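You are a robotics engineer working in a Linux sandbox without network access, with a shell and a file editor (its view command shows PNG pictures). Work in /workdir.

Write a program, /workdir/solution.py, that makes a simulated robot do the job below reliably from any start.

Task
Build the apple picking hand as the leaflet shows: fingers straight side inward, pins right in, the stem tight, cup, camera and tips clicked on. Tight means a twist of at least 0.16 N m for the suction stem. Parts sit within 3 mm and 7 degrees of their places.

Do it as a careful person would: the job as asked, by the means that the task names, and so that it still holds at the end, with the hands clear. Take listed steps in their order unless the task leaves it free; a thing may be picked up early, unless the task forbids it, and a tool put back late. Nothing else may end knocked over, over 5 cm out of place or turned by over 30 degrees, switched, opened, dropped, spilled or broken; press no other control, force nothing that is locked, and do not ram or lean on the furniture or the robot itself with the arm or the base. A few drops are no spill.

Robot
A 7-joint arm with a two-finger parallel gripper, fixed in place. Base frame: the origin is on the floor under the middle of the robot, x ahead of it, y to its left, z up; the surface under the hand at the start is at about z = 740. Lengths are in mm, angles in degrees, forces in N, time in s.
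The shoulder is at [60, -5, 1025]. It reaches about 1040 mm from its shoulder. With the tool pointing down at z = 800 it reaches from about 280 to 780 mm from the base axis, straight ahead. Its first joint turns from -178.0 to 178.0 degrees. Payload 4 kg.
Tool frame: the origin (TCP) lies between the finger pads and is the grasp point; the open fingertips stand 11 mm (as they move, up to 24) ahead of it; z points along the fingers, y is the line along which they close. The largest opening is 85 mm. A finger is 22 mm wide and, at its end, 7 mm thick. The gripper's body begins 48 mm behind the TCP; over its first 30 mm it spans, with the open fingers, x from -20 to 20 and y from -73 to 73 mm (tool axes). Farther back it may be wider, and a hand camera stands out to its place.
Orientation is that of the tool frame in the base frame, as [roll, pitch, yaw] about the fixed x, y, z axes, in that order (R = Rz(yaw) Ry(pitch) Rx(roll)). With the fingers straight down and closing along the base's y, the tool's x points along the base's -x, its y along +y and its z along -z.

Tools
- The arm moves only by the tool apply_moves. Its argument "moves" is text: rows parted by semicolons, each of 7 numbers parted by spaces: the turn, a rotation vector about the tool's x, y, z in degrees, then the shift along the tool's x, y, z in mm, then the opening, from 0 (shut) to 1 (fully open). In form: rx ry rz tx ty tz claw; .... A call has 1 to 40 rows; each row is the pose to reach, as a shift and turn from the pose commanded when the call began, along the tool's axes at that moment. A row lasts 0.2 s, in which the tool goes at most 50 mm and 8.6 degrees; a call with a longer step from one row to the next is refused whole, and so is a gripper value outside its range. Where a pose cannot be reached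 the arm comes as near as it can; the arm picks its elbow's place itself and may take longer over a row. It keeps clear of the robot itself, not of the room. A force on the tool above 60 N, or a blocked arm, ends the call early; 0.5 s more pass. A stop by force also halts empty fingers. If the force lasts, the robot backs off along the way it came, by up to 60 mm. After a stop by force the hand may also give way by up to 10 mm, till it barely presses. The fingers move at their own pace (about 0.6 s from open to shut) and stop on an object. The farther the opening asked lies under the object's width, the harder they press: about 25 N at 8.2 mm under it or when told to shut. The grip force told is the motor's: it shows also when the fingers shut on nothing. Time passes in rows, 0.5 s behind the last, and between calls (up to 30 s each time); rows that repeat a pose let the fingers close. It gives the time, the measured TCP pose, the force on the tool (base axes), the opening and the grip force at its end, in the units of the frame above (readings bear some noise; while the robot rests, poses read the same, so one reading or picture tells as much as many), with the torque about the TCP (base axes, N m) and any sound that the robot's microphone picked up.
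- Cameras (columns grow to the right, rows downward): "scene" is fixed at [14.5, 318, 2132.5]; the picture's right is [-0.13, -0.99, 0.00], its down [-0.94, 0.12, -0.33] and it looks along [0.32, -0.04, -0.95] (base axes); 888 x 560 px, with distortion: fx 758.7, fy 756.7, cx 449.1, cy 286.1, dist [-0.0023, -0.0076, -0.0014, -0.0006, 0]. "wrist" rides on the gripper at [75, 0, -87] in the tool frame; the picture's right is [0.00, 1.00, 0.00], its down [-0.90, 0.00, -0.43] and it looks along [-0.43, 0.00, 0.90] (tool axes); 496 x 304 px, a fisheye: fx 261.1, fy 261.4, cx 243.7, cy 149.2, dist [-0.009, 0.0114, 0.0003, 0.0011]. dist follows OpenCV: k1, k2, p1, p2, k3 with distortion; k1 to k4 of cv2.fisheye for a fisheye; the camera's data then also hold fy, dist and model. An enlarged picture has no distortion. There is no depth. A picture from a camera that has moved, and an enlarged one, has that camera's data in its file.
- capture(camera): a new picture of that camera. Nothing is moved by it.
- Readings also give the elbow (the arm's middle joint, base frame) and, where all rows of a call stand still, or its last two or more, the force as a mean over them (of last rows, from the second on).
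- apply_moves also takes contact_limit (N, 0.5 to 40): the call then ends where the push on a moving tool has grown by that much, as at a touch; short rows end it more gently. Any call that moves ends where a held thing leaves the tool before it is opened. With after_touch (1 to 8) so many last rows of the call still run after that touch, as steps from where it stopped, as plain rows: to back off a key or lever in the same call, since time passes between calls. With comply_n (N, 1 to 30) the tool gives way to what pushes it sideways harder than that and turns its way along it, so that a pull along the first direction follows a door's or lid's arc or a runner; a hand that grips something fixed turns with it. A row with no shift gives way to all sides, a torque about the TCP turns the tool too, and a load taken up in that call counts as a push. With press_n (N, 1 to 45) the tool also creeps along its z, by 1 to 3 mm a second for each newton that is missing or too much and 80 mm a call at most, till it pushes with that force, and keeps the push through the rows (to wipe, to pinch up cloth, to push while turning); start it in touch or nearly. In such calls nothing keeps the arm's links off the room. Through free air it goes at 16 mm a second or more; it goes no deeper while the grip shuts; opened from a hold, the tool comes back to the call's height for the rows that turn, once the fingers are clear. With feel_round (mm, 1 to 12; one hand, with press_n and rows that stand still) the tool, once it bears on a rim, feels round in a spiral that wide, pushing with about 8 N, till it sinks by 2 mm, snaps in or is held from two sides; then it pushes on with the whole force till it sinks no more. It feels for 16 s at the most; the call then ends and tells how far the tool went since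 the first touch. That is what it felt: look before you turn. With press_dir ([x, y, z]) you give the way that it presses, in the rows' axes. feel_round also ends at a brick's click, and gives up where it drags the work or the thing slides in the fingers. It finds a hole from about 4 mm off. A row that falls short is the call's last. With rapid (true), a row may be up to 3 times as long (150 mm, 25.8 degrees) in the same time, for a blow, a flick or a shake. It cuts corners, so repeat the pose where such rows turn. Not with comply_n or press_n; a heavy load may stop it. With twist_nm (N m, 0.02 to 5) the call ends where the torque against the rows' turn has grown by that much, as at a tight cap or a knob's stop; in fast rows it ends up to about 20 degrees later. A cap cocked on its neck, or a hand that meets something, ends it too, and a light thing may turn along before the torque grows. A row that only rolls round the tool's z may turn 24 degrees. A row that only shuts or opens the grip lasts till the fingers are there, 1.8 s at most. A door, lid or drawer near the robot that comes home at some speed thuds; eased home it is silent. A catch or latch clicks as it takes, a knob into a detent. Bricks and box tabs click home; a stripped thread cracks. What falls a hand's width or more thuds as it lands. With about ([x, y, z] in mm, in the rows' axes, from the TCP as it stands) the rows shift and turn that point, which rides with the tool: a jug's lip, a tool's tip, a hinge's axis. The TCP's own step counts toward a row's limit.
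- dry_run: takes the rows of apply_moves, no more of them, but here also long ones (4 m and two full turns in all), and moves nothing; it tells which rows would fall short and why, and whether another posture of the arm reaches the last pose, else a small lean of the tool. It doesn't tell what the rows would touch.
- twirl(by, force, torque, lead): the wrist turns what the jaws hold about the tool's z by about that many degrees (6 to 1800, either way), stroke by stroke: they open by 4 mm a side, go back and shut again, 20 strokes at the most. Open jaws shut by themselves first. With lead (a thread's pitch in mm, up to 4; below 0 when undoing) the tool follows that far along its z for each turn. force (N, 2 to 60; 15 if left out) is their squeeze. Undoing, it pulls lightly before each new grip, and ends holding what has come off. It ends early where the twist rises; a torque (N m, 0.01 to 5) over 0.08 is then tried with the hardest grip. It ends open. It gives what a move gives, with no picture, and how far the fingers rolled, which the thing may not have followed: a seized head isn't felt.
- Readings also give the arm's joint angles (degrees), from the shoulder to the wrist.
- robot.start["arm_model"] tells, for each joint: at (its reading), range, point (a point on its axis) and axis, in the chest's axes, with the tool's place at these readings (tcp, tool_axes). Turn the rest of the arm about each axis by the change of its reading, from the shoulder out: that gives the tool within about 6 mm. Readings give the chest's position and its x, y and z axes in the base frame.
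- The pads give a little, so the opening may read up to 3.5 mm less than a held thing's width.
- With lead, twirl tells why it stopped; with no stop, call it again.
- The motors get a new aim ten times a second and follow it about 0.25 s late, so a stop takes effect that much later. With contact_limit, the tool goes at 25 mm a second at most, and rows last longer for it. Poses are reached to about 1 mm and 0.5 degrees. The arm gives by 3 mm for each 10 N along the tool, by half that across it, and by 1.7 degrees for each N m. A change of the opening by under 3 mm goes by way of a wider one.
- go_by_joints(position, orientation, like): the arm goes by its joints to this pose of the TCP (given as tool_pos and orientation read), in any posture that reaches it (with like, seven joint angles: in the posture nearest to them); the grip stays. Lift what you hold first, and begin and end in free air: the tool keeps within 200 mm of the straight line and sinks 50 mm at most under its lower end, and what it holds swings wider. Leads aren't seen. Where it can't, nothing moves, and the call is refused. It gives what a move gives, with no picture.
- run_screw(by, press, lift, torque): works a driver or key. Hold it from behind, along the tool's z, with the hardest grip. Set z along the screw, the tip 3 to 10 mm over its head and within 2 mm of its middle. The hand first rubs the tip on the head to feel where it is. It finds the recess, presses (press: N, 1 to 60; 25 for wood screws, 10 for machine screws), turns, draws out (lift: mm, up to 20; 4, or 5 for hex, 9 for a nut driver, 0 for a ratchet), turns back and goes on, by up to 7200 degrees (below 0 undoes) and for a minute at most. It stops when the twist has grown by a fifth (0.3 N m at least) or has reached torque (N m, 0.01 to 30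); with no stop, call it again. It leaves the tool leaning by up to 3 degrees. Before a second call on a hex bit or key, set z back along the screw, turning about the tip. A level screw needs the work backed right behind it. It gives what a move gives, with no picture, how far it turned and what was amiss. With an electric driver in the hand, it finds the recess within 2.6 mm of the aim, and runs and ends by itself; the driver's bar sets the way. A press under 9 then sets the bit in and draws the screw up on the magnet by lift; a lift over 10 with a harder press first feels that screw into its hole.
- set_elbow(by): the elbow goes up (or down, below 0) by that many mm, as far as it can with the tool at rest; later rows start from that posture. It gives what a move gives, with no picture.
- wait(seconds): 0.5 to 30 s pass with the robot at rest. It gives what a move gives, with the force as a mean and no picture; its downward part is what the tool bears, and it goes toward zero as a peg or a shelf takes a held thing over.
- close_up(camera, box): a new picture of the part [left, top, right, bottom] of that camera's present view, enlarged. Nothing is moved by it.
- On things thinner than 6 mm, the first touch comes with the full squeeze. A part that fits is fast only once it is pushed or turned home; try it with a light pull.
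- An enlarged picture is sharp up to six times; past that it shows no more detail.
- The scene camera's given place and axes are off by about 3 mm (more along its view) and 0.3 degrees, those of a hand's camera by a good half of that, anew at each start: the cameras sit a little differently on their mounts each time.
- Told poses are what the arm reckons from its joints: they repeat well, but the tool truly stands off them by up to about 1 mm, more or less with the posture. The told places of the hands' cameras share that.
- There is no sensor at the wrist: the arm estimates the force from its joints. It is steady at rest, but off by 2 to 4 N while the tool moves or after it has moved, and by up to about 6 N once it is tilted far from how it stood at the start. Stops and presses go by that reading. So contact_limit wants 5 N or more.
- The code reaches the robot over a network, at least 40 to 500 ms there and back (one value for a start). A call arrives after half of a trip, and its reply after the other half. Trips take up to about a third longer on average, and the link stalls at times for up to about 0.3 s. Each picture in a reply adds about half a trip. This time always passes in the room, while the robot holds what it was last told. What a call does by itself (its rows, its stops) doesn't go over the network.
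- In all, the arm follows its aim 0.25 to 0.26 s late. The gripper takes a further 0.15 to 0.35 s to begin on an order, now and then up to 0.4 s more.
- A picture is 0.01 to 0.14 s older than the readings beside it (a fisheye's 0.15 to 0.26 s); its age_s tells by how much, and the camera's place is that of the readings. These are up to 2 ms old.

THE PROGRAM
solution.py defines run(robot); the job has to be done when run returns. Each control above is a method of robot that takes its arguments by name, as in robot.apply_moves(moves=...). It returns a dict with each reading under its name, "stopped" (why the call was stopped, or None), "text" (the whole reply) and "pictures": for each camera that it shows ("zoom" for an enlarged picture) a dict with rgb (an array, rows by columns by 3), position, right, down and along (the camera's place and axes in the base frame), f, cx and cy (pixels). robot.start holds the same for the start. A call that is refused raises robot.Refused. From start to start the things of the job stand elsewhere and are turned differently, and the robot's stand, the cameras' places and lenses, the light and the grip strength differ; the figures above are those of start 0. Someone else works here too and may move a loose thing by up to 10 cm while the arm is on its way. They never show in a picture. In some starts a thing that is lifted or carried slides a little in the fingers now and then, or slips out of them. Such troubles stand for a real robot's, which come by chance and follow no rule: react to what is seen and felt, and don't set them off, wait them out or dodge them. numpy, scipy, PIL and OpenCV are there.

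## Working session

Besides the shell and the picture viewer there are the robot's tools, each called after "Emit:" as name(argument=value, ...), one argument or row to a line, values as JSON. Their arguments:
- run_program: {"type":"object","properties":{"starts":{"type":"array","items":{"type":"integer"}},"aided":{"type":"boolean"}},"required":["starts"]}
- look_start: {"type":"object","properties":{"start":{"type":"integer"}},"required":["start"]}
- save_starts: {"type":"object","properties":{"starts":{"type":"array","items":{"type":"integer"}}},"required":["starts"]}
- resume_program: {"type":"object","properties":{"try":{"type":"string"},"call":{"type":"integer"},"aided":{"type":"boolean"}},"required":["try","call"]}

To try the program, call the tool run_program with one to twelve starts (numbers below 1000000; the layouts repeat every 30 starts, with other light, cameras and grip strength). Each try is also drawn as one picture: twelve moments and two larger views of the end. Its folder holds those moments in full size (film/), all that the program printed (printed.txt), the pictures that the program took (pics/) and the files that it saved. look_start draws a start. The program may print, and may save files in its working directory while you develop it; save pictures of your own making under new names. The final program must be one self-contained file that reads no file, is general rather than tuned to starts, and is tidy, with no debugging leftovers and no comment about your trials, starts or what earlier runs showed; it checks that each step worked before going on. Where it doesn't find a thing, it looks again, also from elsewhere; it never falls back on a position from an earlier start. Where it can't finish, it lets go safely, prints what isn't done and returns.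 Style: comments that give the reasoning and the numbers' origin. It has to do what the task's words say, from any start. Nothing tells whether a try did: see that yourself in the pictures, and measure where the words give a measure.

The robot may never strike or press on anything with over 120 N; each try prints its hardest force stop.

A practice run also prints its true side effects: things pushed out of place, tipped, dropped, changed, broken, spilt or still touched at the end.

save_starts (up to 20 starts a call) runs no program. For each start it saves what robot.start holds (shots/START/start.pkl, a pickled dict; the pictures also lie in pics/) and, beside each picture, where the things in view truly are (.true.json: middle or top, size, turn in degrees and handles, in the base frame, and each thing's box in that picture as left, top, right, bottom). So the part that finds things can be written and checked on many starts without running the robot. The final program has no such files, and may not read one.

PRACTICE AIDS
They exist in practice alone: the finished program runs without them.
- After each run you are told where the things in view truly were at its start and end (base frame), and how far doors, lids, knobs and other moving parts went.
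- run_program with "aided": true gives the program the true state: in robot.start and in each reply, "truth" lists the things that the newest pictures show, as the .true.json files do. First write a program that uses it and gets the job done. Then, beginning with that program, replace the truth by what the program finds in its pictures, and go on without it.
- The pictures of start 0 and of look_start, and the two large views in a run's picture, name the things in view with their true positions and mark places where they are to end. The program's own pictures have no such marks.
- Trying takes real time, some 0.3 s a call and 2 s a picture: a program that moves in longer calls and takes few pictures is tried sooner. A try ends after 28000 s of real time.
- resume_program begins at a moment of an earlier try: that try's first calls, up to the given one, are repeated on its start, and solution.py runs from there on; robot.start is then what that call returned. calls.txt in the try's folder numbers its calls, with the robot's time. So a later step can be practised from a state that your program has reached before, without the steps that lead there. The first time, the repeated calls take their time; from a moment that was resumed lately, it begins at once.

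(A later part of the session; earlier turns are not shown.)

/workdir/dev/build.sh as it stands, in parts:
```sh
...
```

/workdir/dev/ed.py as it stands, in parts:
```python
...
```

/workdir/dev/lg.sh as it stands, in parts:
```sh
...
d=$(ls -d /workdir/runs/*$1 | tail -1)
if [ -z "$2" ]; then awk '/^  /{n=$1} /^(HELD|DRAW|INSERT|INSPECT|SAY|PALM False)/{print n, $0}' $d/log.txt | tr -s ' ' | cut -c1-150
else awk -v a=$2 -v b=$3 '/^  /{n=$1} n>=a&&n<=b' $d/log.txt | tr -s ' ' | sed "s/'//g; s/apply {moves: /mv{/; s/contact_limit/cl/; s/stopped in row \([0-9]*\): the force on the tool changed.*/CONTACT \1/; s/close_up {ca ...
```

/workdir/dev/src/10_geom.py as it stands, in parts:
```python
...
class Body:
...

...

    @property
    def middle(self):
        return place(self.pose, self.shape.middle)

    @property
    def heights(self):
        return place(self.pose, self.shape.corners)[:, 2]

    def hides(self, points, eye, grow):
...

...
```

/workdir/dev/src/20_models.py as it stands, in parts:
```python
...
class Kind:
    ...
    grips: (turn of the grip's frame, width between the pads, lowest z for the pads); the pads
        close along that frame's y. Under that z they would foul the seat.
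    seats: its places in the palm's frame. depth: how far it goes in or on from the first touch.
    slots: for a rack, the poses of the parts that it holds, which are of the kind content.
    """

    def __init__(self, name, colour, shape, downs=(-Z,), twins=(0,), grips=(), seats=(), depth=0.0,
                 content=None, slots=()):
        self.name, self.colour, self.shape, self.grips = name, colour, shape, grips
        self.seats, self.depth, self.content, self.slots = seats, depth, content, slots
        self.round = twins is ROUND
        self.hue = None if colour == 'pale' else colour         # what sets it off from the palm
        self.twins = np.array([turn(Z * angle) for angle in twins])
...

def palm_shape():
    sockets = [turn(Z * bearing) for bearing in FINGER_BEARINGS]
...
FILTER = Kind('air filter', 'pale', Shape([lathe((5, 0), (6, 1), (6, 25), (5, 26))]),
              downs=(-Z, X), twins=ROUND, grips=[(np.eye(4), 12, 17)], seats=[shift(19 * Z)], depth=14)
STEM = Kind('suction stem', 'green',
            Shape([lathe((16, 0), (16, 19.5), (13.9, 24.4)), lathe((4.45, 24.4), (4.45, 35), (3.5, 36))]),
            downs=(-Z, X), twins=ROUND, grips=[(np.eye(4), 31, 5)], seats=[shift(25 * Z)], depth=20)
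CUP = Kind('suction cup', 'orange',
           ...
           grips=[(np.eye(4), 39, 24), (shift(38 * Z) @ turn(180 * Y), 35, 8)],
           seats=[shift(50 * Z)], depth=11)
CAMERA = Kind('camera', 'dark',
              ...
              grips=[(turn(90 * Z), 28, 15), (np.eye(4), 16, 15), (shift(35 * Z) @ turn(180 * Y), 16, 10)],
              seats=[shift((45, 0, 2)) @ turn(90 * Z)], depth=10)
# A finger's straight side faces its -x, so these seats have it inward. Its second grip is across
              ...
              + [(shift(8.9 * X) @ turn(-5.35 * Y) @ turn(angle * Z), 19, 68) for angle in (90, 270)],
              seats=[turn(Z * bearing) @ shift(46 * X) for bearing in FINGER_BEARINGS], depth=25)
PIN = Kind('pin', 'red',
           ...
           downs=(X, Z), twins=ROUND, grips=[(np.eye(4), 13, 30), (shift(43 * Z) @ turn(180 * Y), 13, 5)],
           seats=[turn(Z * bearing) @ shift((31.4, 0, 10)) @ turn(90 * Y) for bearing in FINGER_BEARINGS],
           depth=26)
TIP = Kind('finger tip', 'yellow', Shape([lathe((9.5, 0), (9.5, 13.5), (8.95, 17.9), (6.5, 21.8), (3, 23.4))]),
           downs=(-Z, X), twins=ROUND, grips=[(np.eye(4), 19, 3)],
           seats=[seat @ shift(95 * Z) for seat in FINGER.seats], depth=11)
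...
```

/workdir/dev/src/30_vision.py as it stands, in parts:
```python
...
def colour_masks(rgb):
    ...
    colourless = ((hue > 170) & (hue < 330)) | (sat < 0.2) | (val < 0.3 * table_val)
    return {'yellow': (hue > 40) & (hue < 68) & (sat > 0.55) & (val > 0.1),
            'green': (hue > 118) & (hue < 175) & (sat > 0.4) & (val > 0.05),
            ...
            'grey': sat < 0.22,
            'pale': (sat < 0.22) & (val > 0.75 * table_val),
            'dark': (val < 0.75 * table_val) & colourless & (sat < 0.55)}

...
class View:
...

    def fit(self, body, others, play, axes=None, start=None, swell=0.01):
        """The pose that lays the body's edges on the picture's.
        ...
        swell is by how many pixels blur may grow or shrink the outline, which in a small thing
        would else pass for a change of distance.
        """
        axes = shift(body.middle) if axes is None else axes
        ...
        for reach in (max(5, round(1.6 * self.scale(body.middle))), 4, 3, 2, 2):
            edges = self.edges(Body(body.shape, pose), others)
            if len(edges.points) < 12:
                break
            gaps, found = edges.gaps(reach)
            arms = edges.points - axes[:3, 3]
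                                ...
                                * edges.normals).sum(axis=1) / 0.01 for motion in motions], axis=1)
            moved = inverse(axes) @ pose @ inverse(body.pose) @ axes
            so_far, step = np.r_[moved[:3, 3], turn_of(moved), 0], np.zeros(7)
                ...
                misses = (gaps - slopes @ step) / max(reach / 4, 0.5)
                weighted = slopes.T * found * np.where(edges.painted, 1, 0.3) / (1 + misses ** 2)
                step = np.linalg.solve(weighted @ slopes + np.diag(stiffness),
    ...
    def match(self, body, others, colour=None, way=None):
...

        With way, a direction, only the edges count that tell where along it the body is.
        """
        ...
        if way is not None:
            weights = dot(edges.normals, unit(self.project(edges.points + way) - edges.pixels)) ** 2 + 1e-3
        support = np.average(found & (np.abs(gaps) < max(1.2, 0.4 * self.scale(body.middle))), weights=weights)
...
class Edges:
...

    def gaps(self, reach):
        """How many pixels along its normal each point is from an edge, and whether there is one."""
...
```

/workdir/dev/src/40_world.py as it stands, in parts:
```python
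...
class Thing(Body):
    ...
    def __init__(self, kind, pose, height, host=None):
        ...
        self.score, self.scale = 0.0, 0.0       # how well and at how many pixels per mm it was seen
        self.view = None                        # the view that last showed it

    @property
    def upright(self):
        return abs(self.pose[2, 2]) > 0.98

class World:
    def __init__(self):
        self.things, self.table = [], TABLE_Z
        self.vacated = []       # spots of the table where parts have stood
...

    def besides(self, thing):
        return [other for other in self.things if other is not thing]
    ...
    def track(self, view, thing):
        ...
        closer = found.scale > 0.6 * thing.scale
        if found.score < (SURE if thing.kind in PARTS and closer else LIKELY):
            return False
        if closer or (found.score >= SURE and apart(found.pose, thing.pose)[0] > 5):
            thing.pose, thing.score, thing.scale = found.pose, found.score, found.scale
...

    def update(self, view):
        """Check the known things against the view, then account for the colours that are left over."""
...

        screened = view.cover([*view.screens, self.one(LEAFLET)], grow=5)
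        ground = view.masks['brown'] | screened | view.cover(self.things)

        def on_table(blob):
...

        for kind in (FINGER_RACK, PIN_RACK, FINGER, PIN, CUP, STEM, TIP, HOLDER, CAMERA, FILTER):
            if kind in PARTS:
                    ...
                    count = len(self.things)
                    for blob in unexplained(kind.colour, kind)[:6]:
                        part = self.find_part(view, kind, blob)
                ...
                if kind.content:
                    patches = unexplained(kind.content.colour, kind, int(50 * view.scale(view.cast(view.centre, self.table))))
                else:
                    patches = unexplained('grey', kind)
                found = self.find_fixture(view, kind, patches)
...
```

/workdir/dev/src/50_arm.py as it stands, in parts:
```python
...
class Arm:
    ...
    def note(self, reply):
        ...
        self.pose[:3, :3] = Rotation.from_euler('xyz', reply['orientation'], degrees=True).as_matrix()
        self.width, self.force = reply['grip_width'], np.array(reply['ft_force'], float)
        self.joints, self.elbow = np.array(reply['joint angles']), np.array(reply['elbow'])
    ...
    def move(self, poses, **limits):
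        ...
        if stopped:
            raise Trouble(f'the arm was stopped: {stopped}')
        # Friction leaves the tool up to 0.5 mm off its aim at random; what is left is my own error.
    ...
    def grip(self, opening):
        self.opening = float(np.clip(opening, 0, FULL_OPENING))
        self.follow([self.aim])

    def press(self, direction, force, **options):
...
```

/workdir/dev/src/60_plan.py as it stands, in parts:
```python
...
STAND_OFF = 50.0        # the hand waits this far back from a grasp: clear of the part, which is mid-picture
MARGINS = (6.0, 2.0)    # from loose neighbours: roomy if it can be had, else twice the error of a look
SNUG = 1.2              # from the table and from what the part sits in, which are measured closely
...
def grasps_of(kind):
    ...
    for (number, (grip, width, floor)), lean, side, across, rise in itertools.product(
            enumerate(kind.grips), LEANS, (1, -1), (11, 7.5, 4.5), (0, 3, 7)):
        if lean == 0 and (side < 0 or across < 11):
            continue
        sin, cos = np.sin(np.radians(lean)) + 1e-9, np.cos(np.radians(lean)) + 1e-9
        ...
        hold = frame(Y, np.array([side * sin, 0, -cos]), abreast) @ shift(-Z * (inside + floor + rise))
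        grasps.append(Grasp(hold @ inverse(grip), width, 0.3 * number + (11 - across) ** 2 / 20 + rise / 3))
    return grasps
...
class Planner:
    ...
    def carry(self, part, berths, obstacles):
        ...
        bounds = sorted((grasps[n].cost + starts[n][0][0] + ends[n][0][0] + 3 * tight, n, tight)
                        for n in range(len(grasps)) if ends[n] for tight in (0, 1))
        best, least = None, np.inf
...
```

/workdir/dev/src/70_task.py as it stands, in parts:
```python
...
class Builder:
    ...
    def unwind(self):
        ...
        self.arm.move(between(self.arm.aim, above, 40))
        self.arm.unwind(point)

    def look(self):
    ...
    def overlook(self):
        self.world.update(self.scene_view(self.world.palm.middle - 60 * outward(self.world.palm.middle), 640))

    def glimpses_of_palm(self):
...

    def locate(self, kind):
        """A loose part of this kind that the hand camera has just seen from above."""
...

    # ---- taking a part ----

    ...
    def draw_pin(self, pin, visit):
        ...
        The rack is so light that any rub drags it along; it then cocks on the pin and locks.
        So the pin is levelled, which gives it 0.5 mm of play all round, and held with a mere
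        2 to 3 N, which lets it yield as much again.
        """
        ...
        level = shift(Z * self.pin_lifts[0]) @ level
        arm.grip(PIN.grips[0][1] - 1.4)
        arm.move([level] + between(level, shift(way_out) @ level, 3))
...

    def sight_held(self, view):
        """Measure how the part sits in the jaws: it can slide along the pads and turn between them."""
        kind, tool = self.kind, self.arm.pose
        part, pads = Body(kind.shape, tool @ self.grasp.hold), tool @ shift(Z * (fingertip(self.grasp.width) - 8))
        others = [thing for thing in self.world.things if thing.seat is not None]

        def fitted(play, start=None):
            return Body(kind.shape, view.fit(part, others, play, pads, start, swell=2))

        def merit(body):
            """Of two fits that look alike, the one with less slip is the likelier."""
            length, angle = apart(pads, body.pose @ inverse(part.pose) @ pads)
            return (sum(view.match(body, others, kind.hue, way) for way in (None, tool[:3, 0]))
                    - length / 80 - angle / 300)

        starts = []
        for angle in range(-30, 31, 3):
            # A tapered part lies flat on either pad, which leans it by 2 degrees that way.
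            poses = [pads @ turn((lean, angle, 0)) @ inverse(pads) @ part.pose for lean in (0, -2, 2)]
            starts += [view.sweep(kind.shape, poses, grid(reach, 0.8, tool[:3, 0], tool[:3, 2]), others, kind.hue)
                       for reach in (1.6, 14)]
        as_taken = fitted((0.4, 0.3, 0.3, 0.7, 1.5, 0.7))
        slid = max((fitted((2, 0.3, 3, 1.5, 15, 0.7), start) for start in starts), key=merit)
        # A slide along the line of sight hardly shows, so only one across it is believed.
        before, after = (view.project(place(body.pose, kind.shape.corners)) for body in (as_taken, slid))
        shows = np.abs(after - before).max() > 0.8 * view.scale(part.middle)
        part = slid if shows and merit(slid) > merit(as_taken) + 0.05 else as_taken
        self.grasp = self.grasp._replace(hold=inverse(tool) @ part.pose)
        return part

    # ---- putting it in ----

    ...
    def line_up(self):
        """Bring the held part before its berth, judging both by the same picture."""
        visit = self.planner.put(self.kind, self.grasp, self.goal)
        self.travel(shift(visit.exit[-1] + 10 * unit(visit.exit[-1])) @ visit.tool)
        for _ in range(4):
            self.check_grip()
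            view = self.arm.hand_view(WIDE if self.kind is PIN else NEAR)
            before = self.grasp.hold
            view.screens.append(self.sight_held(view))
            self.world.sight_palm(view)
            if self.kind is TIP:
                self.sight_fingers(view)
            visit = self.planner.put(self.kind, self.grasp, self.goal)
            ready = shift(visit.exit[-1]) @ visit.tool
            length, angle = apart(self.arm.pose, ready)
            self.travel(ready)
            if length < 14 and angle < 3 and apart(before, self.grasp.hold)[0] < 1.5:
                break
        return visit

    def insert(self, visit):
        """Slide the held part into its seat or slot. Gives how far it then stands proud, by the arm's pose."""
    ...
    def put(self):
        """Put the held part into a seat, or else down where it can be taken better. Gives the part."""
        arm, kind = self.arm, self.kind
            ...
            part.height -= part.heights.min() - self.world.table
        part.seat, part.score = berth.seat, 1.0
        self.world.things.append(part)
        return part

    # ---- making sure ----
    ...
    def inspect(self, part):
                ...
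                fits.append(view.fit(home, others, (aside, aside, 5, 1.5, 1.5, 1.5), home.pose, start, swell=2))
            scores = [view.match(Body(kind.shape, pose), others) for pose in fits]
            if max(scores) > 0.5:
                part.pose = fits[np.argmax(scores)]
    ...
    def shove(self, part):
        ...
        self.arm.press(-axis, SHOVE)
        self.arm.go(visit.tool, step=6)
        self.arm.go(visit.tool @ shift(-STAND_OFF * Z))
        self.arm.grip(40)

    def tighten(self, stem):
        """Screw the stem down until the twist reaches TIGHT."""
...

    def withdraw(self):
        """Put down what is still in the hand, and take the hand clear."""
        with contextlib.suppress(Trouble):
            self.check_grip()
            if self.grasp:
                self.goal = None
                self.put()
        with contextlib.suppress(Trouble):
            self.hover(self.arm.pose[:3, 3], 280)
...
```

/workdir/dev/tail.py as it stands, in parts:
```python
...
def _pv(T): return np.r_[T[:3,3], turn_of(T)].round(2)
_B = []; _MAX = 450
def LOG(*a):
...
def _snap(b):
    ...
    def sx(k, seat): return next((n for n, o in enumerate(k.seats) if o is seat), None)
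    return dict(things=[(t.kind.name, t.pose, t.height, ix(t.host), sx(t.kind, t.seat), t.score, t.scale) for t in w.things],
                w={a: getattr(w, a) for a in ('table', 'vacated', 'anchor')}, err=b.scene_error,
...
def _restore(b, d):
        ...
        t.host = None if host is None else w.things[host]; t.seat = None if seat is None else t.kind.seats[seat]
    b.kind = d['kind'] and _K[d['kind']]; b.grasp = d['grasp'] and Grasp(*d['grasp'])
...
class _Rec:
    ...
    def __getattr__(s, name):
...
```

```bash
cd /workdir/dev && cat > show.py <<'E'
import sys,cv2,glob,numpy as np
ims=[]
for a in sys.argv[1:]:
    im=cv2.imread(glob.glob('/tmp/rq/*start%s.png'%a)[0]); cv2.putText(im,a,(2,12),0,0.45,(0,255,255)); ims.append(im)
cv2.imwrite('../pics/m.png',cv2.resize(np.hstack(ims),None,fx=1.2,fy=1.2))
E
python3 show.py 14_180 32_187 4_159 4_161 37_145 14_205
```

```text
(no output)
```

View /workdir/pics/m.png

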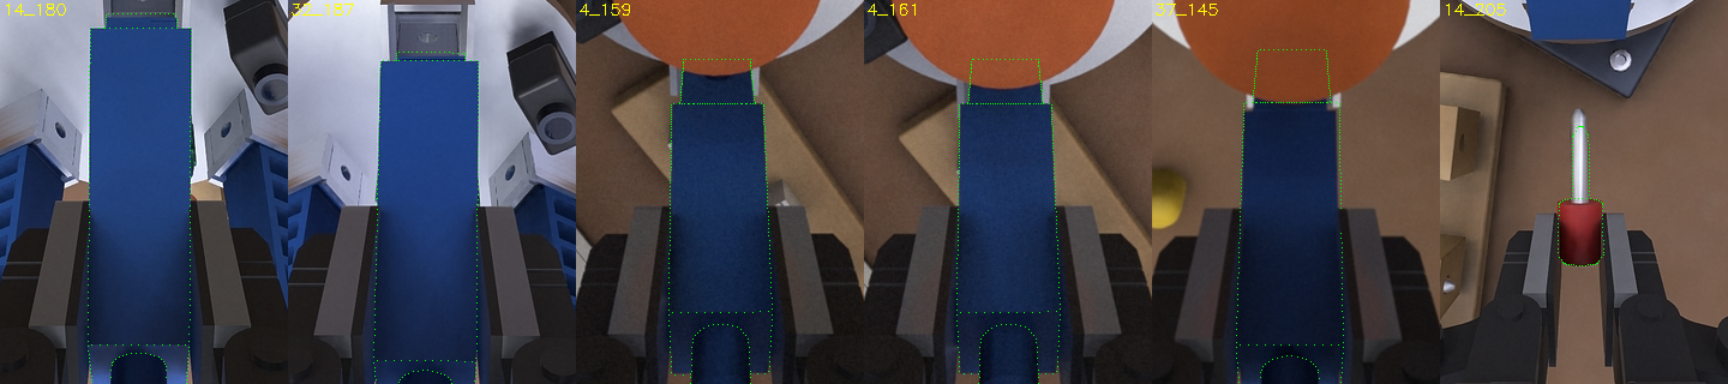

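```bash
cd /workdir/dev && python3 - <<'E'
from ed import sub
sub(30,("        With way, a direction, only the edges count that tell where along it the body is.","        With way, a direction, just those parts of its outline count that tell where along it it is."),
("            weights = dot(edges.normals, unit(self.project(edges.points + way) - edges.pixels)) ** 2 + 1e-3","            weights = edges.border * dot(edges.normals, unit(self.project(edges.points + way) - edges.pixels)) ** 2 + 1e-3"))
sub(70,("    def sight_held(self, view):","    # ---- putting it in ----",'''    def sight_held(self, view):
        """Measure how the part sits in the jaws: it can slide along the pads and turn between them."""
        kind, tool = self.kind, self.arm.pose
        taken, pads = Body(kind.shape, tool @ self.grasp.hold), tool @ shift(Z * (fingertip(self.grasp.width) - 8))
        others = [thing for thing in self.world.things if thing.seat is not None]

        def fitted(play, start=None):
            return Body(kind.shape, view.fit(taken, others, play, pads, start, swell=2))

        def merit(body):
            """From 0 to 2. Of two fits that look alike, the one with less slip is the likelier."""
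            length, angle = apart(pads, body.pose @ inverse(taken.pose) @ pads)
            return sum(view.match(body, others, kind.hue, way) for way in (None, tool[:3, 0])) - (length + angle) / 70

        def slips():
            for angle, reach in itertools.product(range(-30, 31, 3), (1.6, 14)):
                # A tapered part may lie flat on either pad, which leans it by 2 degrees.
                poses = [pads @ turn((lean, angle, 0)) @ inverse(pads) @ taken.pose for lean in (0, -2, 2)]
                start = view.sweep(kind.shape, poses, grid(reach, 0.8, tool[:3, 0], tool[:3, 2]), others, kind.hue)
                yield fitted((2, 0.3, 3, 1.5, 15, 0.7), start)

        part = fitted((0.4, 0.3, 0.3, 0.7, 1.5, 0.7))
        if view.match(part, others, kind.hue, tool[:3, 0]) < 0.8:
            slid = max(slips(), key=merit)
            part = slid if merit(slid) > merit(part) + 0.08 else part
        self.grasp = self.grasp._replace(hold=inverse(tool) @ part.pose)
        return part

'''))
E
./build.sh; export OMP_NUM_THREADS=1 OPENBLAS_NUM_THREADS=1; (time python3 th.py 015 016) > /tmp/th.out 2>&1; cat /tmp/th.out
```

```text
1877 ../solution.py
air filter 22 [0.0, 0.0, 0.01] [('start2', 20, 0.0), ('start31', 22, 0.0), ('start38', 22, 0.0)]
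camera 23 [0.43, 0.49, 0.69] [('start36', 89, 0.43), ('start9', 90, 0.45), ('start31', 98, 0.48)]
finger 112 [0.28, 0.51, 0.86] [('start7', 113, 0.28), ('start7', 140, 0.29), ('start1', 160, 0.3)]
finger tip 70 [0.55, 0.71, 0.93] [('start36', 321, 0.55), ('start34', 314, 0.56), ('start39', 307, 0.58)]
pin 67 [0.28, 0.77, 0.91] [('start36', 261, 0.28), ('start10', 309, 0.29), ('start4', 255, 0.29)]
suction cup 23 [0.9, 0.91, 0.93] [('start38', 73, 0.9), ('start11', 73, 0.9), ('start1', 73, 0.91)]
suction stem 22 [0.61, 0.74, 0.87] [('start11', 42, 0.61), ('start1', 42, 0.73), ('start36', 39, 0.73)]
CHG 015_start11 225 pin 0.77->0.96 [-4.1 -0.1  7.3] -10 [0.  0.1 0.1] -0
CHG 015_start13 175 finger 0.47->0.56 [-1.1  0.7 -0.4] -0 [-0.7  0.7 -1.4] -1
CHG 015_start14 180 finger 0.42->0.86 [-0.3  0.4 -0.1] -0 [-0.8  0.4 -1.6] -2
CHG 015_start14 205 pin 0.99->1.00 [-10.8   0.2  15.3] -27 [-0.2  0.  -0.1] -0
CHG 015_start2 207 pin 0.94->0.96 [-10.4   0.1  16.2] -26 [ 0.2 -0.   0.1] -0
CHG 015_start4 159 finger 0.34->0.50 [ 0.1 -0.4  1.7] -0 [ 3.3 -0.4  1.3] 2
CHG 015_start4 161 finger 0.33->0.37 [ 3.6 -0.1  0.9] 3 [ 1.2 -0.1  0. ] 1
CHG 015_start7 113 finger 0.17->0.28 [-1.2  0.1 -0.2] -0 [-2.2  0.1 -0.2] -1
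CHG 015_start9 158 finger 0.31->0.66 [ 0.1 -1.1  0.1] -0 [-2.3 -1.1 -0.5] -2
CHG 016_start32 187 finger 0.29->0.87 [-0.1  0.8 -0.2] 0 [-0.3  0.8 -2. ] -1
CHG 016_start32 211 pin 0.97->0.93 [-10.9   0.2  16.1] -25 [-0.   0.1 -0.3] 0
CHG 016_start33 144 finger 0.35->0.85 [-3.6  0.1  0.1] -3 [-4.8  0.1  0.4] -4
CHG 016_start34 160 finger 0.27->0.50 [-0.2 -0.4 -0.1] 0 [ 5.7 -0.2 -0.4] 4
CHG 016_start36 321 finger tip 0.86->0.55 [1.2 0.  0.4] 6 [0.1 0.  0. ] 0
CHG 016_start37 145 finger 0.50->0.47 [ 4.   0.5 -0.2] 2 [2.  0.  0.5] 1
CHG 016_start38 133 finger 0.17->0.50 [ 0.5 -1.2 -0.2] 1 [ 5.8 -0.8 -1. ] 4
CHG 016_start38 175 finger 0.94->0.60 [-0.1  0.4 -0.9] 0 [ 1.4  0.4 -0. ] 1
CHG 016_start39 154 finger 0.51->0.37 [-1.5 -0.3  0.4] -2 [-0.1 -0.3  1. ] -1
CHG 016_start40 286 finger tip 0.85->0.71 [ 0.4  0.  -0.9] 6 [-0.4  0.  -0.2] 0
CHG 016_start41 159 finger 0.54->0.68 [-0.7  0.5 -0.2] -0 [-0.   0.6 -1.7] -1
CHG 016_start41 204 pin 0.99->0.99 [-10.2  -0.5  15.9] -24 [ 0.1 -0.1 -0.1] 0

real	1m53.384s
user	3m33.388s
sys	0m3.340s
```

```bash
cd /workdir/dev && cat > /tmp/d2.py <<'E'
import sys,glob,re; sys.path.insert(0,'/workdir/dev'); import replay as R, numpy as np
g=R.load(); globals().update({k:v for k,v in g.items() if k not in('print','__builtins__')})
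ims=[];out=[]
for d in sorted(glob.glob('/workdir/runs/01[56]*')):
    r=R.Replay(d.split('/')[-1]); row=[]
    for suf in ('held','insp'):
        i=int(re.search(r'v(\d+)_',sorted(glob.glob(d+'/v*_%s.jpg'%suf))[0].split('/')[-1])[1]); b=R.at(g,r,i); del g['_B'][1:]
        view=b.arm.hand_view(NEAR)
        if suf=='held': view.screens.append(Body(FILTER.shape,b.arm.pose@b.grasp.hold))
        b.world.sight_palm(view); kind=FILTER; others=[t for t in b.world.things if t.kind is not FILTER]
        home = Body(kind.shape, b.planner.seat_pose(kind, kind.seats[0])); across, abreast, axis = home.pose[:3, :3].T
        start = view.sweep(kind.shape, [shift(axis * out) @ home.pose for out in np.arange(-1,2,.7)], grid(1.6, 0.4, across, abreast), others)
        B=Body(kind.shape,view.fit(home, others, (1.5,1.5, 5, 1.5, 1.5, 1.5), home.pose, start, swell=2)); row.append(round(float(view.match(B,others)),2))
    out.append(row); c=view.project(B.middle).astype(int); ims.append((row[1],view.rgb[c[1]-70:c[1]+70,c[0]-70:c[0]+70,::-1].copy()))
print(out); ims.sort(key=lambda x:x[0]); cv2.imwrite('/workdir/pics/m.png',cv2.resize(np.hstack([i for _,i in ims[:6]]),None,fx=1.5,fy=1.5))
E
python3 /tmp/d2.py
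```

```text
[[0.65, 0.54], [0.7, 0.86], [0.79, 0.51], [0.5, 0.82], [0.57, 0.86], [0.52, 0.85], [0.52, 0.68], [0.57, 0.77], [0.52, 0.65], [0.7, 0.7], [0.83, 0.7], [0.48, 0.76], [0.47, 0.54], [0.61, 0.76], [0.67, 0.68], [0.33, 0.56], [0.78, 0.73], [0.48, 0.72], [0.55, 0.68], [0.8, 0.68], [0.75, 0.78], [0.48, 0.9]]
```

View /workdir/pics/m.png

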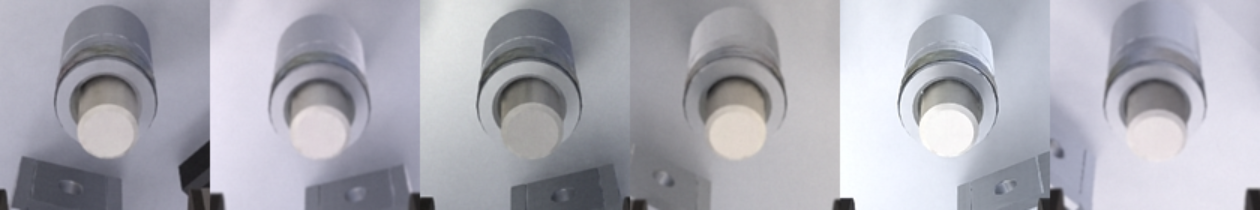

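```bash
cd /workdir/dev && cat > /tmp/d3.py <<'E'
import sys,glob,re,cv2; sys.path.insert(0,'/workdir/dev'); import replay as R, numpy as np
ims=[]
for d in sorted(glob.glob('/workdir/runs/01[56]*'))[::2]:
    r=R.Replay(d.split('/')[-1])
    for suf in ('held','insp'):
        i=int(re.search(r'v(\d+)_',sorted(glob.glob(d+'/v*_%s.jpg'%suf))[0].split('/')[-1])[1]); rgb=r.get(i)['pictures']['zoom']['rgb']
        s=cv2.GaussianBlur(rgb,(0,0),0.8).astype(np.float32)/255; hue,sat,val=cv2.split(cv2.cvtColor(s,cv2.COLOR_RGB2HSV))
        brown=(hue>5)&(hue<40)&(sat>.2)&(sat<.55)&(val>.15); tv=np.median(val[brown]); pale=(sat<.22)&(val>.75*tv)
        w=np.log((s[...,0]+.02)/(s[...,2]+.02)); m=(sat<.25)&(val>.4*tv)&(w>np.median(w[pale])+0.06)
        o=rgb.copy(); o[m]=(255,255,0); ims.append(cv2.resize(o[60:420,100:400,::-1],(150,180)))
cv2.imwrite('/workdir/pics/m.png',np.vstack([np.hstack(ims[0::2]),np.hstack(ims[1::2])]))
E
python3 /tmp/d3.py
```

```text
(no output)
```

View /workdir/pics/m.png

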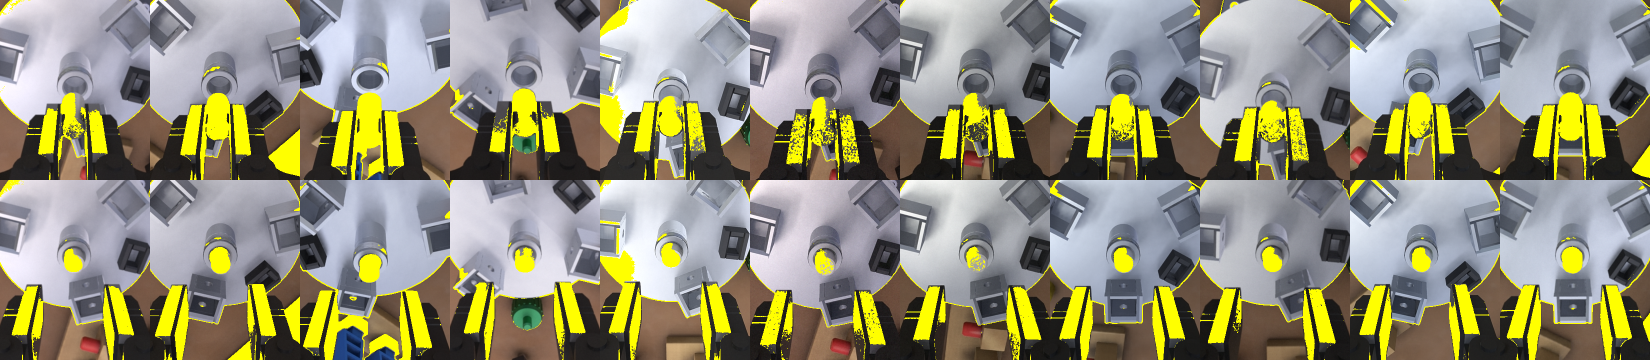

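```bash
cd /workdir/dev && cp -r src src_016 && python3 - <<'E'
from ed import sub
sub(30,("    return {'yellow':",'''    pale = (sat < 0.22) & (val > 0.75 * table_val)
    # Beside the palm, which then makes up most of what is pale, the filter is about 8 % warmer.
    warmth = (smooth[..., 0] + 0.02) / (smooth[..., 2] + 0.02)
    return {'yellow':'''),
("            'pale': (sat < 0.22) & (val > 0.75 * table_val),\n","""            'pale': pale,
            'cream': (sat < 0.25) & (val > 0.4 * table_val) & (warmth > 1.045 * np.median(np.append(warmth[pale], 1))),
"""),
("start=None, swell=0.01):","start=None, swell=0.01, also=()):"),
("        would else pass for a change of distance.\n","        would else pass for a change of distance. also are more views that it has to agree with.\n"),
("            edges = self.edges(Body(body.shape, pose), others)\n            if len(edges.points) < 12:\n                break\n","            moved = inverse(axes)",
'''            seen = [view.edges(Body(body.shape, pose), others) for view in (self, *also)]
            rows = [(*edges.gaps(reach), edges.slopes(axes), edges.painted) for edges in seen if len(edges.points) >= 12]
            if not rows:
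                break
            gaps, found, slopes, painted = map(np.concatenate, zip(*rows))
'''),("np.where(edges.painted, 1, 0.3)","np.where(painted, 1, 0.3)"),
("    def gaps(self, reach):",'''    def slopes(self, axes):
        """How many pixels each point goes along its normal as the body shifts, turns about axes or swells."""
        arms = self.points - axes[:3, 3]
        motions = [*axes[:3, :3].T, *(np.radians(np.cross(axis, arms)) for axis in axes[:3, :3].T),
                   self.outward / self.view.scale(self.body.middle)]
        return np.stack([dot(self.view.project(self.points + 0.01 * motion) - self.pixels, self.normals) / 0.01
                         for motion in motions], axis=1)

    def gaps(self, reach):'''))
open('src/30_vision.py','a').write('''

def triangulate(patches, heights):
    """Points where the sight lines through blobs meet, the surest first, each with its (view, blob) pairs.

    patches gives the blobs of each view; heights are those at which a thing can be.
    """
    meetings = []
    for first, seed in ((view, blob) for view in patches for blob in patches[view]):
        points = np.array([first.cast(centroid(seed), height) for height in heights])
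        misses = {view: np.linalg.norm(view.project(points)[:, None] - [centroid(blob) for blob in found], axis=2)
                  / view.scale(points[0]) for view, found in patches.items() if found}
        # A half-hidden finger's blob is 25 mm off its middle; anything farther is another thing.
        total = sum(np.minimum(miss.min(axis=1), 25) for miss in misses.values())
        at = total.argmin()
        pairs = [(view, patches[view][miss[at].argmin()]) for view, miss in misses.items() if miss[at].min() < 25]
        if len(pairs) > 1 and all(np.linalg.norm(points[at] - point) > 8 for _, point, _ in meetings):
            meetings.append((total[at], points[at], pairs))
    return [meeting[1:] for meeting in sorted(meetings, key=lambda meeting: meeting[0])]


def poses_by_outline(corners, point, pairs):
    """Poses near point, turned any way at all, in which these corners cover the blobs of several views best."""
    centre = corners.mean(axis=0)

    def overlap(pose):
        return sum(view.overlap(blob, place(pose, corners)) for view, blob in pairs)

    def climb(pose):
        for size in (4, 2, 1, 0.5):
            steps = [shift(centre) @ step @ shift(-centre) for axis in (X, Y, Z, -X, -Y, -Z)
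                     for step in (shift(size * axis), turn(3 * size * axis))]
            for _ in range(4):
                pose = max([pose] + [pose @ step for step in steps], key=overlap)
        return pose

    # 1200 turns come within 20 degrees of any other.
    poses = [shift(point) @ turn(rotvec) @ shift(-centre)
             for rotvec in Rotation.random(1200, random_state=0).as_rotvec(degrees=True)]
    return [climb(pose) for pose in sorted(poses, key=overlap)[:-90:-3]]
''')
sub(20,("        self.hue = None if colour == 'pale' else colour         # what","        self.hue = 'cream' if colour == 'pale' else colour      # what"),
("Under that z they would foul the seat.\n","Under that z they would foul the seat.\n    hauls: more such grips, which only serve to fetch it out from where it has fallen.\n"),
("grips=(), seats=(), depth=0.0,\n                 content=None, slots=()):\n        self.name, self.colour, self.shape, self.grips = name, colour, shape, grips","grips=(), hauls=(), seats=(),\n                 depth=0.0, content=None, slots=()):\n        self.name, self.colour, self.shape, self.grips, self.hauls = name, colour, shape, grips, hauls"),
("def palm_shape():",'''def end_to_end(length, angles=(0,)):
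    """Grips with a pad on either end of a part, reaching 4 mm past its axis."""
    return [(shift(Z * length / 2) @ turn(Z * angle) @ turn(X * side), length, -4) for angle in angles for side in (90, -90)]


def palm_shape():'''),
("grips=[(np.eye(4), 12, 17)], seats=[shift(19 * Z)], depth=14)","grips=[(np.eye(4), 12, 17)], hauls=end_to_end(26),\n              seats=[shift(19 * Z)], depth=14)"),
("grips=[(np.eye(4), 31, 5)], seats=[shift(25 * Z)], depth=20)","grips=[(np.eye(4), 31, 5), (shift(20 * Z) @ turn(180 * Y), 31, 3)],\n            hauls=end_to_end(36), seats=[shift(25 * Z)], depth=20)"),
("           seats=[shift(50 * Z)], depth=11)","           hauls=end_to_end(38), seats=[shift(50 * Z)], depth=11)"),
("              seats=[shift((45, 0, 2))","              hauls=end_to_end(35, (0, 90)), seats=[shift((45, 0, 2))"),
("              seats=[turn(Z * bearing) @ shift(46 * X)","              hauls=[(shift(26 * Z) @ turn(180 * Y) @ turn(angle * Z), 14 if angle % 180 else 18, 3)\n                     for angle in (0, 90, 180, 270)],\n              seats=[turn(Z * bearing) @ shift(46 * X)"),
("           seats=[turn(Z * bearing) @ shift((31.4","           hauls=end_to_end(43),\n           seats=[turn(Z * bearing) @ shift((31.4"),
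("grips=[(np.eye(4), 19, 3)],","grips=[(np.eye(4), 19, 3), (shift(18 * Z) @ turn(180 * Y), 19, 3)],\n           hauls=end_to_end(23.4),"))
sub(60,("MARGINS = (6.0, 2.0)    # from loose neighbours: roomy if it can be had, else twice the error of a look","MARGINS = (6, 2, 0.8)   # from loose neighbours: roomy if it can be had, at the least the error of a look"),
("            enumerate(kind.grips), LEANS,","            enumerate([*kind.grips, *kind.hauls]), LEANS,"),
("        if lean == 0 and (side < 0 or across < 11):\n","        haul = number >= len(kind.grips)\n        if (lean == 0 and (side < 0 or across < 11)) or (haul and (rise or lean not in (0, 31, 60, 90))):\n"),
("        grasps.append(Grasp(hold @ inverse(grip), width, 0.3 * number + (11 - across) ** 2 / 20 + rise / 3))","        cost = (4 if haul else 0.3 * number) + (11 - across) ** 2 / 20 + rise / 3\n        grasps.append(Grasp(hold @ inverse(grip), width, cost))"),
("for tight in (0, 1))","for tight in range(len(MARGINS)))"))
sub(40,("that last showed it\n","""that last showed it
        self.tumbled = False                    # whether its pose took several views to find
        self.fast = self.checked = False        # once seated: clicked or screwed tight; seen to be home
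"""),
("\n\nclass World:",'''
    @property
    def settled(self):
        """Whether its pose is beyond doubt. A leaning part can pass for a flat one with up to 0.75."""
        return self.tumbled or self.score >= (0.8 if self.host is None else SURE)


class World:'''),
("    def besides(self, thing):",'''    def missing(self, kind):
        return sum(thing.kind is kind and thing.score >= SURE for thing in self.things) < len(kind.seats)

    def besides(self, thing):'''),
("        if found.score < (SURE if thing.kind in PARTS and closer else LIKELY):\n            return False\n        if closer or (found.score >= SURE and apart(found.pose, thing.pose)[0] > 5):",
 "        if found.score < (SURE if thing.kind in PARTS and closer and not thing.tumbled else LIKELY):\n            return False\n        if (closer and not thing.tumbled) or (found.score >= SURE and (closer or apart(found.pose, thing.pose)[0] > 5)):"),
("    def update(self, view):",'''    def find_tumbled(self, views, kind, spot):
        """A part near spot that lies anyhow, on or against other things, from views of several sides."""
        guesses = [part for part in self.loose(kind)
                   if np.linalg.norm((part.middle - spot)[:2]) < (15 if part.settled else 60)]
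        self.things = [thing for thing in self.things if thing not in guesses]
        others = [thing for thing in self.things if thing.score >= SURE or thing.kind not in PARTS]

        def rated(part):
            weights = [view.edges(part, others).share_seen + 1e-6 for view in views]
            part.score = np.average([max(view.match(part, others, colour) for colour in {kind.colour, kind.hue})
                                     for view in views], weights=weights) * min(1, sum(weights))
            return part

        def fitted(pose):
            for _ in range(2):
                pose = views[0].fit(Body(kind.shape, pose), others, (3, 3, 3, 15, 15, 15), also=views[1:])
            part = Thing(kind, pose, pose[2, 3] - self.table)
            for seat in kind.seats:
                if self.seated(seat) is None and any(np.all(np.less(apart(self.palm.pose @ seat @ twin, pose), (3, 10)))
                                                     for twin in kind.twins):
                    part.host, part.seat = self.palm, seat
            return part

        def possible(part):
            return part.seat is not None or (part.heights.min() > self.table - 3
                                             and not any(part.touches(other, -4) for other in others))

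        known = [thing for thing in others if thing.kind is kind]
        patches = {view: [blob for colour in {kind.colour, kind.hue} for blob in self.patches(view, colour, known)
                          if cv2.contourArea(blob) < (2 * kind.shape.radius * view.scale(spot + 80 * Z)) ** 2][:12]
                   for view in views}
        meetings = [(point, pairs) for point, pairs in triangulate(patches, self.table + np.arange(4, 170, 2))
                    if np.linalg.norm((point - spot)[:2]) < 90]
        found = [fitted(pose) for point, pairs in meetings[:4]
                 for pose in poses_by_outline(kind.shape.painted_corners, point, pairs)]
        # A free fit always does a little better than one that keeps to the table.
        best = max(map(rated, guesses + list(filter(possible, found))),
                   key=lambda part: part.score + 0.05 * (part in guesses), default=None)
        if best is None or best.score < SURE:
            return None
        best.tumbled, best.view, best.scale = True, views[-1], views[-1].scale(best.middle)
        self.things.append(best)
        return best

    def patches(self, view, colour, known, bridge=5):
        """Blobs of a colour on the table that neither the robot, the leaflet nor these things account for."""
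        screened = view.cover([*view.screens, self.one(LEAFLET)], grow=5)
        found = blobs(view.masks[colour] & ~screened & ~view.cover(known), bridge)
        ground = found and view.masks['brown'] | screened | view.cover(self.things)

        def on_table(blob):
            """Within the arm's reach and with table all round, unlike a leaf on the floor."""
            middle = centroid(blob)
            around = middle + ring(np.linalg.norm(blob - middle, axis=1).max() + 5, 0)[:, :2]
            distance = np.linalg.norm((view.cast(middle, self.table) - SHOULDER)[:2])
            return 200 < distance < 980 and view.read(ground, around).mean() > 0.7

        return list(filter(on_table, found))

    def unexplained(self, view, colour, wanted, gone=(), bridge=5):
        """Any thing has pale, grey or dark spots, but only its like shares a part's hue."""
        known = [thing for thing in self.things if not (thing in gone and thing.kind is wanted)
                 and (colour in ('pale', 'grey', 'dark') or thing.kind is wanted)]
        return self.patches(view, colour, known, bridge)

    def hints(self, view, kind):
        """Spots where the view shows at least 30 square mm of a part's colour, but no part for sure."""
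        doubtful = [part for part in self.loose(kind) if part.score < SURE]
        spots = [(view.cast(centroid(blob), self.table + 20), cv2.contourArea(blob))
                 for blob in self.unexplained(view, kind.colour, kind, doubtful)[:3]]
        return [spot for spot, area in spots if area > 30 * view.scale(spot) ** 2]

    def update(self, view):'''),
("        screened = view.cover([*view.screens, self.one(LEAFLET)], grow=5)\n        ground = view.masks['brown'] | screened | view.cover(self.things)\n","        for kind in (FINGER_RACK, PIN_RACK, FINGER, PIN",""),
("for blob in unexplained(kind.colour, kind)[:6]","for blob in self.unexplained(view, kind.colour, kind, gone)[:6]"),
("                    patches = unexplained(kind.content.colour, kind, int(50 * view.scale(view.cast(view.centre, self.table))))","                    pitch = int(SLOT_OFFSETS[-1] * view.scale(view.cast(view.centre, self.table)))\n                    patches = self.unexplained(view, kind.content.colour, kind, gone, pitch)"),
("patches = unexplained('grey', kind)","patches = self.unexplained(view, 'grey', kind, gone)"))
sub(50,("        self.width, self.force = reply['grip_width'], np.array(reply['ft_force'], float)","        self.width, self.squeeze = reply['grip_width'], reply['finger_force']\n        self.force = np.array(reply['ft_force'], float)"),
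("            raise Trouble(f'the arm was stopped: {stopped}')","            raise Trouble('the arm ' + stopped.split(';')[0])"),
("        self.follow([self.aim])\n",'''        for _ in range(3):      # now and then the gripper begins so late that the call is over
            self.follow([self.aim])
            if abs(self.width - self.opening) < 1.5 or (self.width > self.opening and self.squeeze > 0.6):
                break

    def pinch(self, width):
        """Hold a thing of this width with about 3 N. The squeeze grows by 3 N a mm, as told."""
        self.grip(width - 1.5)
        for _ in range(2):
            if not 2.2 < self.squeeze < 7:
                self.grip(self.opening + np.clip((self.squeeze - 3.5) / 3, -0.8, 0.3))
'''))
sub(70,("        arm.grip(PIN.grips[0][1] - 1.4)","        arm.pinch(PIN.grips[0][1])"),("held with a mere\n        2 to 3 N,","held with a mere\n        3 N,"),
("        self.arm.unwind(point)\n","        with contextlib.suppress(Trouble):      # rows still work in an odd posture, if not everywhere\n            self.arm.unwind(point)\n"),
("    def locate(self, kind):","    # ---- taking a part ----",'''    def study(self, kind, spot):
        """Look at a spot from above, and from two more sides unless that settles it. Gives the part there."""
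        world, views, first = self.world, [], np.clip(roll_of(self.arm.pose), -120, 120)
        for roll in [first] + sorted((-115, 0, 115), key=lambda roll: abs(roll - first))[1:]:
            self.hover(spot, roll=roll)
            views.append(self.look())
            seen = [part for part in world.loose(kind) if part.view is views[-1]]
            part = min(seen, key=lambda part: np.linalg.norm(part.middle - spot), default=None)
            if part and part.settled and (np.linalg.norm(part.middle - spot) < 40 or not world.missing(kind)):
                return part
        return world.find_tumbled(views, kind, spot)

    def leads(self, kind):
        """Lists of spots where a missing part may be. Each further list takes a wider search."""
        world = self.world
        yield [part.middle for part in world.loose(kind) if part.score < SURE]
        self.hover(self.arm.pose[:3, 3], 220)
        yield world.hints(self.look(), kind)
        for _ in self.step_aside():
            yield world.hints(self.overlook(), kind)
        for fixture in filter(None, map(world.one, (PALM, FINGER_RACK, PIN_RACK, HOLDER))):
            yield [fixture.middle]
        # From beside the palm the camera sees in under its disc.
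        for point in [*place(world.palm.pose, ring(110, 0, sides=4)), *self.lookouts(world.palm.middle)]:
            with contextlib.suppress(Trouble):
                self.hover(point, 220, np.clip(wrap(heading(point - world.palm.middle) - heading(point - SHOULDER)), -120, 120))
            yield world.hints(self.look(), kind)

    def muster(self, kind):
        """Search until all the parts of this kind are known: one that has fallen may lie in the way."""
        studied = []
        for spots in self.leads(kind):
            for spot in spots:
                if self.world.missing(kind) and all(np.linalg.norm((spot - old)[:2]) > 20 for old in studied):
                    studied.append(spot)
                    self.study(kind, spot)
            if not self.world.missing(kind):
                return

    def locate(self, kind):
        """A part of this kind that is not yet done with, just seen by the hand camera."""
        for _ in range(4):
            self.muster(kind)
            parts = [part for part in self.world.things if part.kind is kind and part.score >= SURE and not part.checked]
            if not parts:
                break
            # Strays go first, then the nearer parts: that leaves room to lean the hand toward the farther ones.
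            part = min(parts, key=lambda part: (part.seat is None, part.host is not None,
                                                np.linalg.norm(part.middle - SHOULDER)))
            part = part if part.seat is not None else self.study(kind, part.middle)
            if part:
                return part
        raise Failure(f'no {kind.name} was found')

'''),
("        self.world.update(self.scene_view(self.world.palm.middle - 60 * outward(self.world.palm.middle), 640))\n","        view = self.scene_view(self.world.palm.middle - 60 * outward(self.world.palm.middle), 640)\n        self.world.update(view)\n        return view\n"),
("        visit = self.planner.put(self.kind, self.grasp, self.goal)\n        self.travel(shift(visit.exit[-1] + 10","    def insert(self, visit):",'''        visit = self.planner.put(self.kind, self.grasp, self.goal)
        back = 60 if self.kind is FINGER else 10        # any lower, and the cup would hide a finger's foot
        for _ in range(4):
            hold, tool = self.grasp.hold, visit.tool
            self.travel(within_reach(shift(visit.exit[-1] + back * unit(visit.exit[-1])) @ tool))
            self.check_grip()
            view = self.arm.hand_view(WIDE if self.kind is PIN else NEAR)
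            view.screens.append(self.sight_held(view))
            self.world.sight_palm(view)
            if self.kind is TIP:
                self.sight_fingers(view)
            visit = self.planner.put(self.kind, self.grasp, self.goal)
            length, angle = apart(tool, visit.tool)
            if length < 8 and angle < 3 and apart(hold, self.grasp.hold)[0] < 1.5:
                break
        self.travel(shift(visit.exit[-1]) @ visit.tool)
        return visit

'''),
("        part.seat, part.score = berth.seat, 1.0\n","        part.seat, part.score, part.fast = berth.seat, 1.0, berth.seat is not None and kind is not STEM and self.clicked()\n"),
("            scores = [view.match(Body(kind.shape, pose), others) for pose in fits]\n            if max(scores) > 0.5:","            scores = [np.mean([view.match(Body(kind.shape, pose), others, hue) for hue in (None, kind.hue)]) for pose in fits]\n            if max(scores) > 0.45:"),
("        self.arm.go(visit.tool, step=6)\n        self.arm.go(visit.tool @ shift(-STAND_OFF * Z))","        # After so hard a push the aim can lie 10 mm deeper than reckoned.\n        self.arm.go(shift(12 * axis) @ visit.tool, step=6)\n        self.arm.go(self.arm.aim @ shift(-STAND_OFF * Z))"),
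("    def tighten(self, stem):","    def withdraw(self):",'''    def screw(self, stem, way):
        """Turn the stem down (way 1) until the twist reaches TIGHT, or off again (-1). True if it is tight."""
        arm = self.arm
        seat = self.planner.seat_pose(STEM, stem.seat)
        stem.pose = shift(Z * (stem.pose - seat)[2, 3]) @ seat
        visit = self.reach_for(stem, grasps_of(STEM)[:1])
        arm.grip(0)
        arm.press(-Z, 5)
        for _ in range(2):      # the thread has four turns
            stopped = arm.call('twirl', by=1080 * way, force=15, torque=TIGHT if way > 0 else 2 * TIGHT,
                               lead=PITCH * way)['stopped']
            if stopped:
                break
        arm.aim, arm.opening = arm.pose, arm.width
        self.let_go(visit.opening)
        return way > 0 and bool(stopped) and 'torque' in stopped

    def secure(self, part):
        """Check that a part is home, and see to it if it isn't."""
        kind = part.kind
        for last in (False, False, True):
            proud, lean = self.inspect(part)
            # A picture from above tells a finger's height only to 4 mm; its pin is the better gauge.
            allowed = 4.5 if kind is FINGER else 2.8 if part.fast or last else HOME
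            if (part.fast or kind in (FILTER, FINGER, PIN)) and lean < ASKEW and proud < allowed:
                part.pose, part.checked = part.pose @ shift(-proud * Z), True
                return
            if last:
                break
            if kind is STEM:
                part.fast = self.screw(part, 1)
            else:
                with contextlib.suppress(Trouble):
                    self.shove(part)
                    part.fast = kind is not PIN       # at home under twice the force of a click
        if kind is PIN:
            raise Failure(f'a pin sticks {proud:.1f} mm short of home')
        if kind is STEM:
            self.screw(part, -1)
        self.world.things.remove(part)
        raise Trouble(f'the {kind.name} stands {proud:.1f} mm proud and leans by {lean:.0f} degrees')

    def fit_all(self, kind):
        """Fill the seats of this kind, always taking the step that the state of things calls for."""
        misses = 0
        for _ in range(20 + 15 * len(kind.seats)):      # three steps a part if all goes well
            unchecked = [part for part in self.world.things if part.seat is not None and not part.checked]
            try:
                self.check_grip()
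                if self.grasp:
                    self.goal = None if misses > 2 else self.goal       # a new grasp may do better
                    misses += 1
                    self.put()
                elif unchecked:
                    self.secure(unchecked[0])
                elif self.planner.free_seats(kind):
                    part, misses = self.locate(kind), 0
                    if part.seat is None:
                        self.take(part)
                else:
                    return
            except Trouble as trouble:
                print(f'Trying again, since {trouble}.')
        raise Failure(f'the {kind.name} could not be fitted')

    def build(self):
        self.survey()
        for kind in PARTS:
            self.fit_all(kind)
            self.done.append(kind)

'''),
("        with contextlib.suppress(Trouble):\n            self.hover(self.arm.pose[:3, 3], 280)","""        with contextlib.suppress(Trouble):
            if self.grasp:      # with no better place, it is set on whatever is under it
                down = shift(Z * (self.world.table + 20 - self.arm.pose[2, 3])) @ self.arm.aim
                self.arm.follow(between(self.arm.aim, down, 5), contact_limit=TOUCH)
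                self.let_go(self.grasp.width + 8)
            self.hover(self.arm.pose[:3, 3], 280)"""),
("or else down where it can be taken better. Gives the part.","or else down where it can be taken better."),
("        self.world.things.append(part)\n        return part\n","        self.world.things.append(part)\n"))
E
python3 - <<'E'
s=open('/workdir/dev/tail.py').read()
s=s.replace("t.score, t.scale) for t in w.things],","t.score, t.scale) for t in w.things], flags=[(t.tumbled, t.fast, t.checked) for t in w.things],")
s=s.replace("    b.kind = d['kind'] and","    for n, t in enumerate(w.things): t.tumbled, t.fast, t.checked = d['flags'][n] if 'flags' in d else (False, t.seat is not None, t.seat is not None)\n    b.kind = d['kind'] and")
s=s.replace("_print = print\n","""def _tum(s, r, p, views, kind, spot):
    LOG('TUMBLED', kind.name, np.round(spot), r and ('%.2f' % r.score, np.round(r.middle, 1), 'axis', r.pose[:3, 2], 'low %.1f' % (r.heights.min() - s.table), r.seat is not None))
    for n, v in enumerate(views): _draw(v, s.things, 'tum%d' % n)
_wrap(World, 'find_tumbled', _tum)
_print = print
""")
s=s.replace("'w', r['grip_width'],","'w', '%s/%.0f' % (r['grip_width'], r['finger_force']),")
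s=s.replace("_MAX = 450","_MAX = 900")
open('/workdir/dev/tail.py','w').write(s)
E
sed -i 's/HELD|DRAW/TUMBLED|FAULT|HELD|DRAW/' lg.sh; sed -n '/^class Shape/,/self.planes/p' src/10_geom.py | head -30; ./build.sh
```

```text
class Shape:
    """A body made of convex solids: it tells its outline, what it hides and how near it is.

    solids bear the body's colour. Those in trim are of another stuff and their edges count
    less. Those in plain only hide and obstruct. marks are closed lines on flat faces
    (points, face normal), such as the rim of a hole.
    """

    def __init__(self, solids, trim=(), plain=(), marks=(), spacing=1.2):
        self.solids = [np.asarray(s, float) for s in (*solids, *trim, *plain)]
        self.painted_corners = np.vstack(solids)
        self.corners = np.vstack(self.solids)
        self.middle = (self.corners.min(0) + self.corners.max(0)) / 2
        self.radius = np.linalg.norm(self.corners - self.middle, axis=1).max()
        planes, edges = [], []
        for k, solid in enumerate(self.solids):
            hull = ConvexHull(solid)
            planes.append(np.unique(np.round(hull.equations, 4), axis=0))
            normals = hull.equations[:, :3]
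            for (a, corner), b in np.ndenumerate(hull.neighbors):
                if a < b and normals[a] @ normals[b] < 0.99999:
                    edges.append((*solid[np.delete(hull.simplices[a], corner)], normals[a], normals[b], k))
        for points, normal in marks:
            edges += [(a, b, normal, normal, 0) for a, b in zip(points, np.roll(points, 1, axis=0))]
        self.planes = np.vstack(planes)
2057 ../solution.py
```

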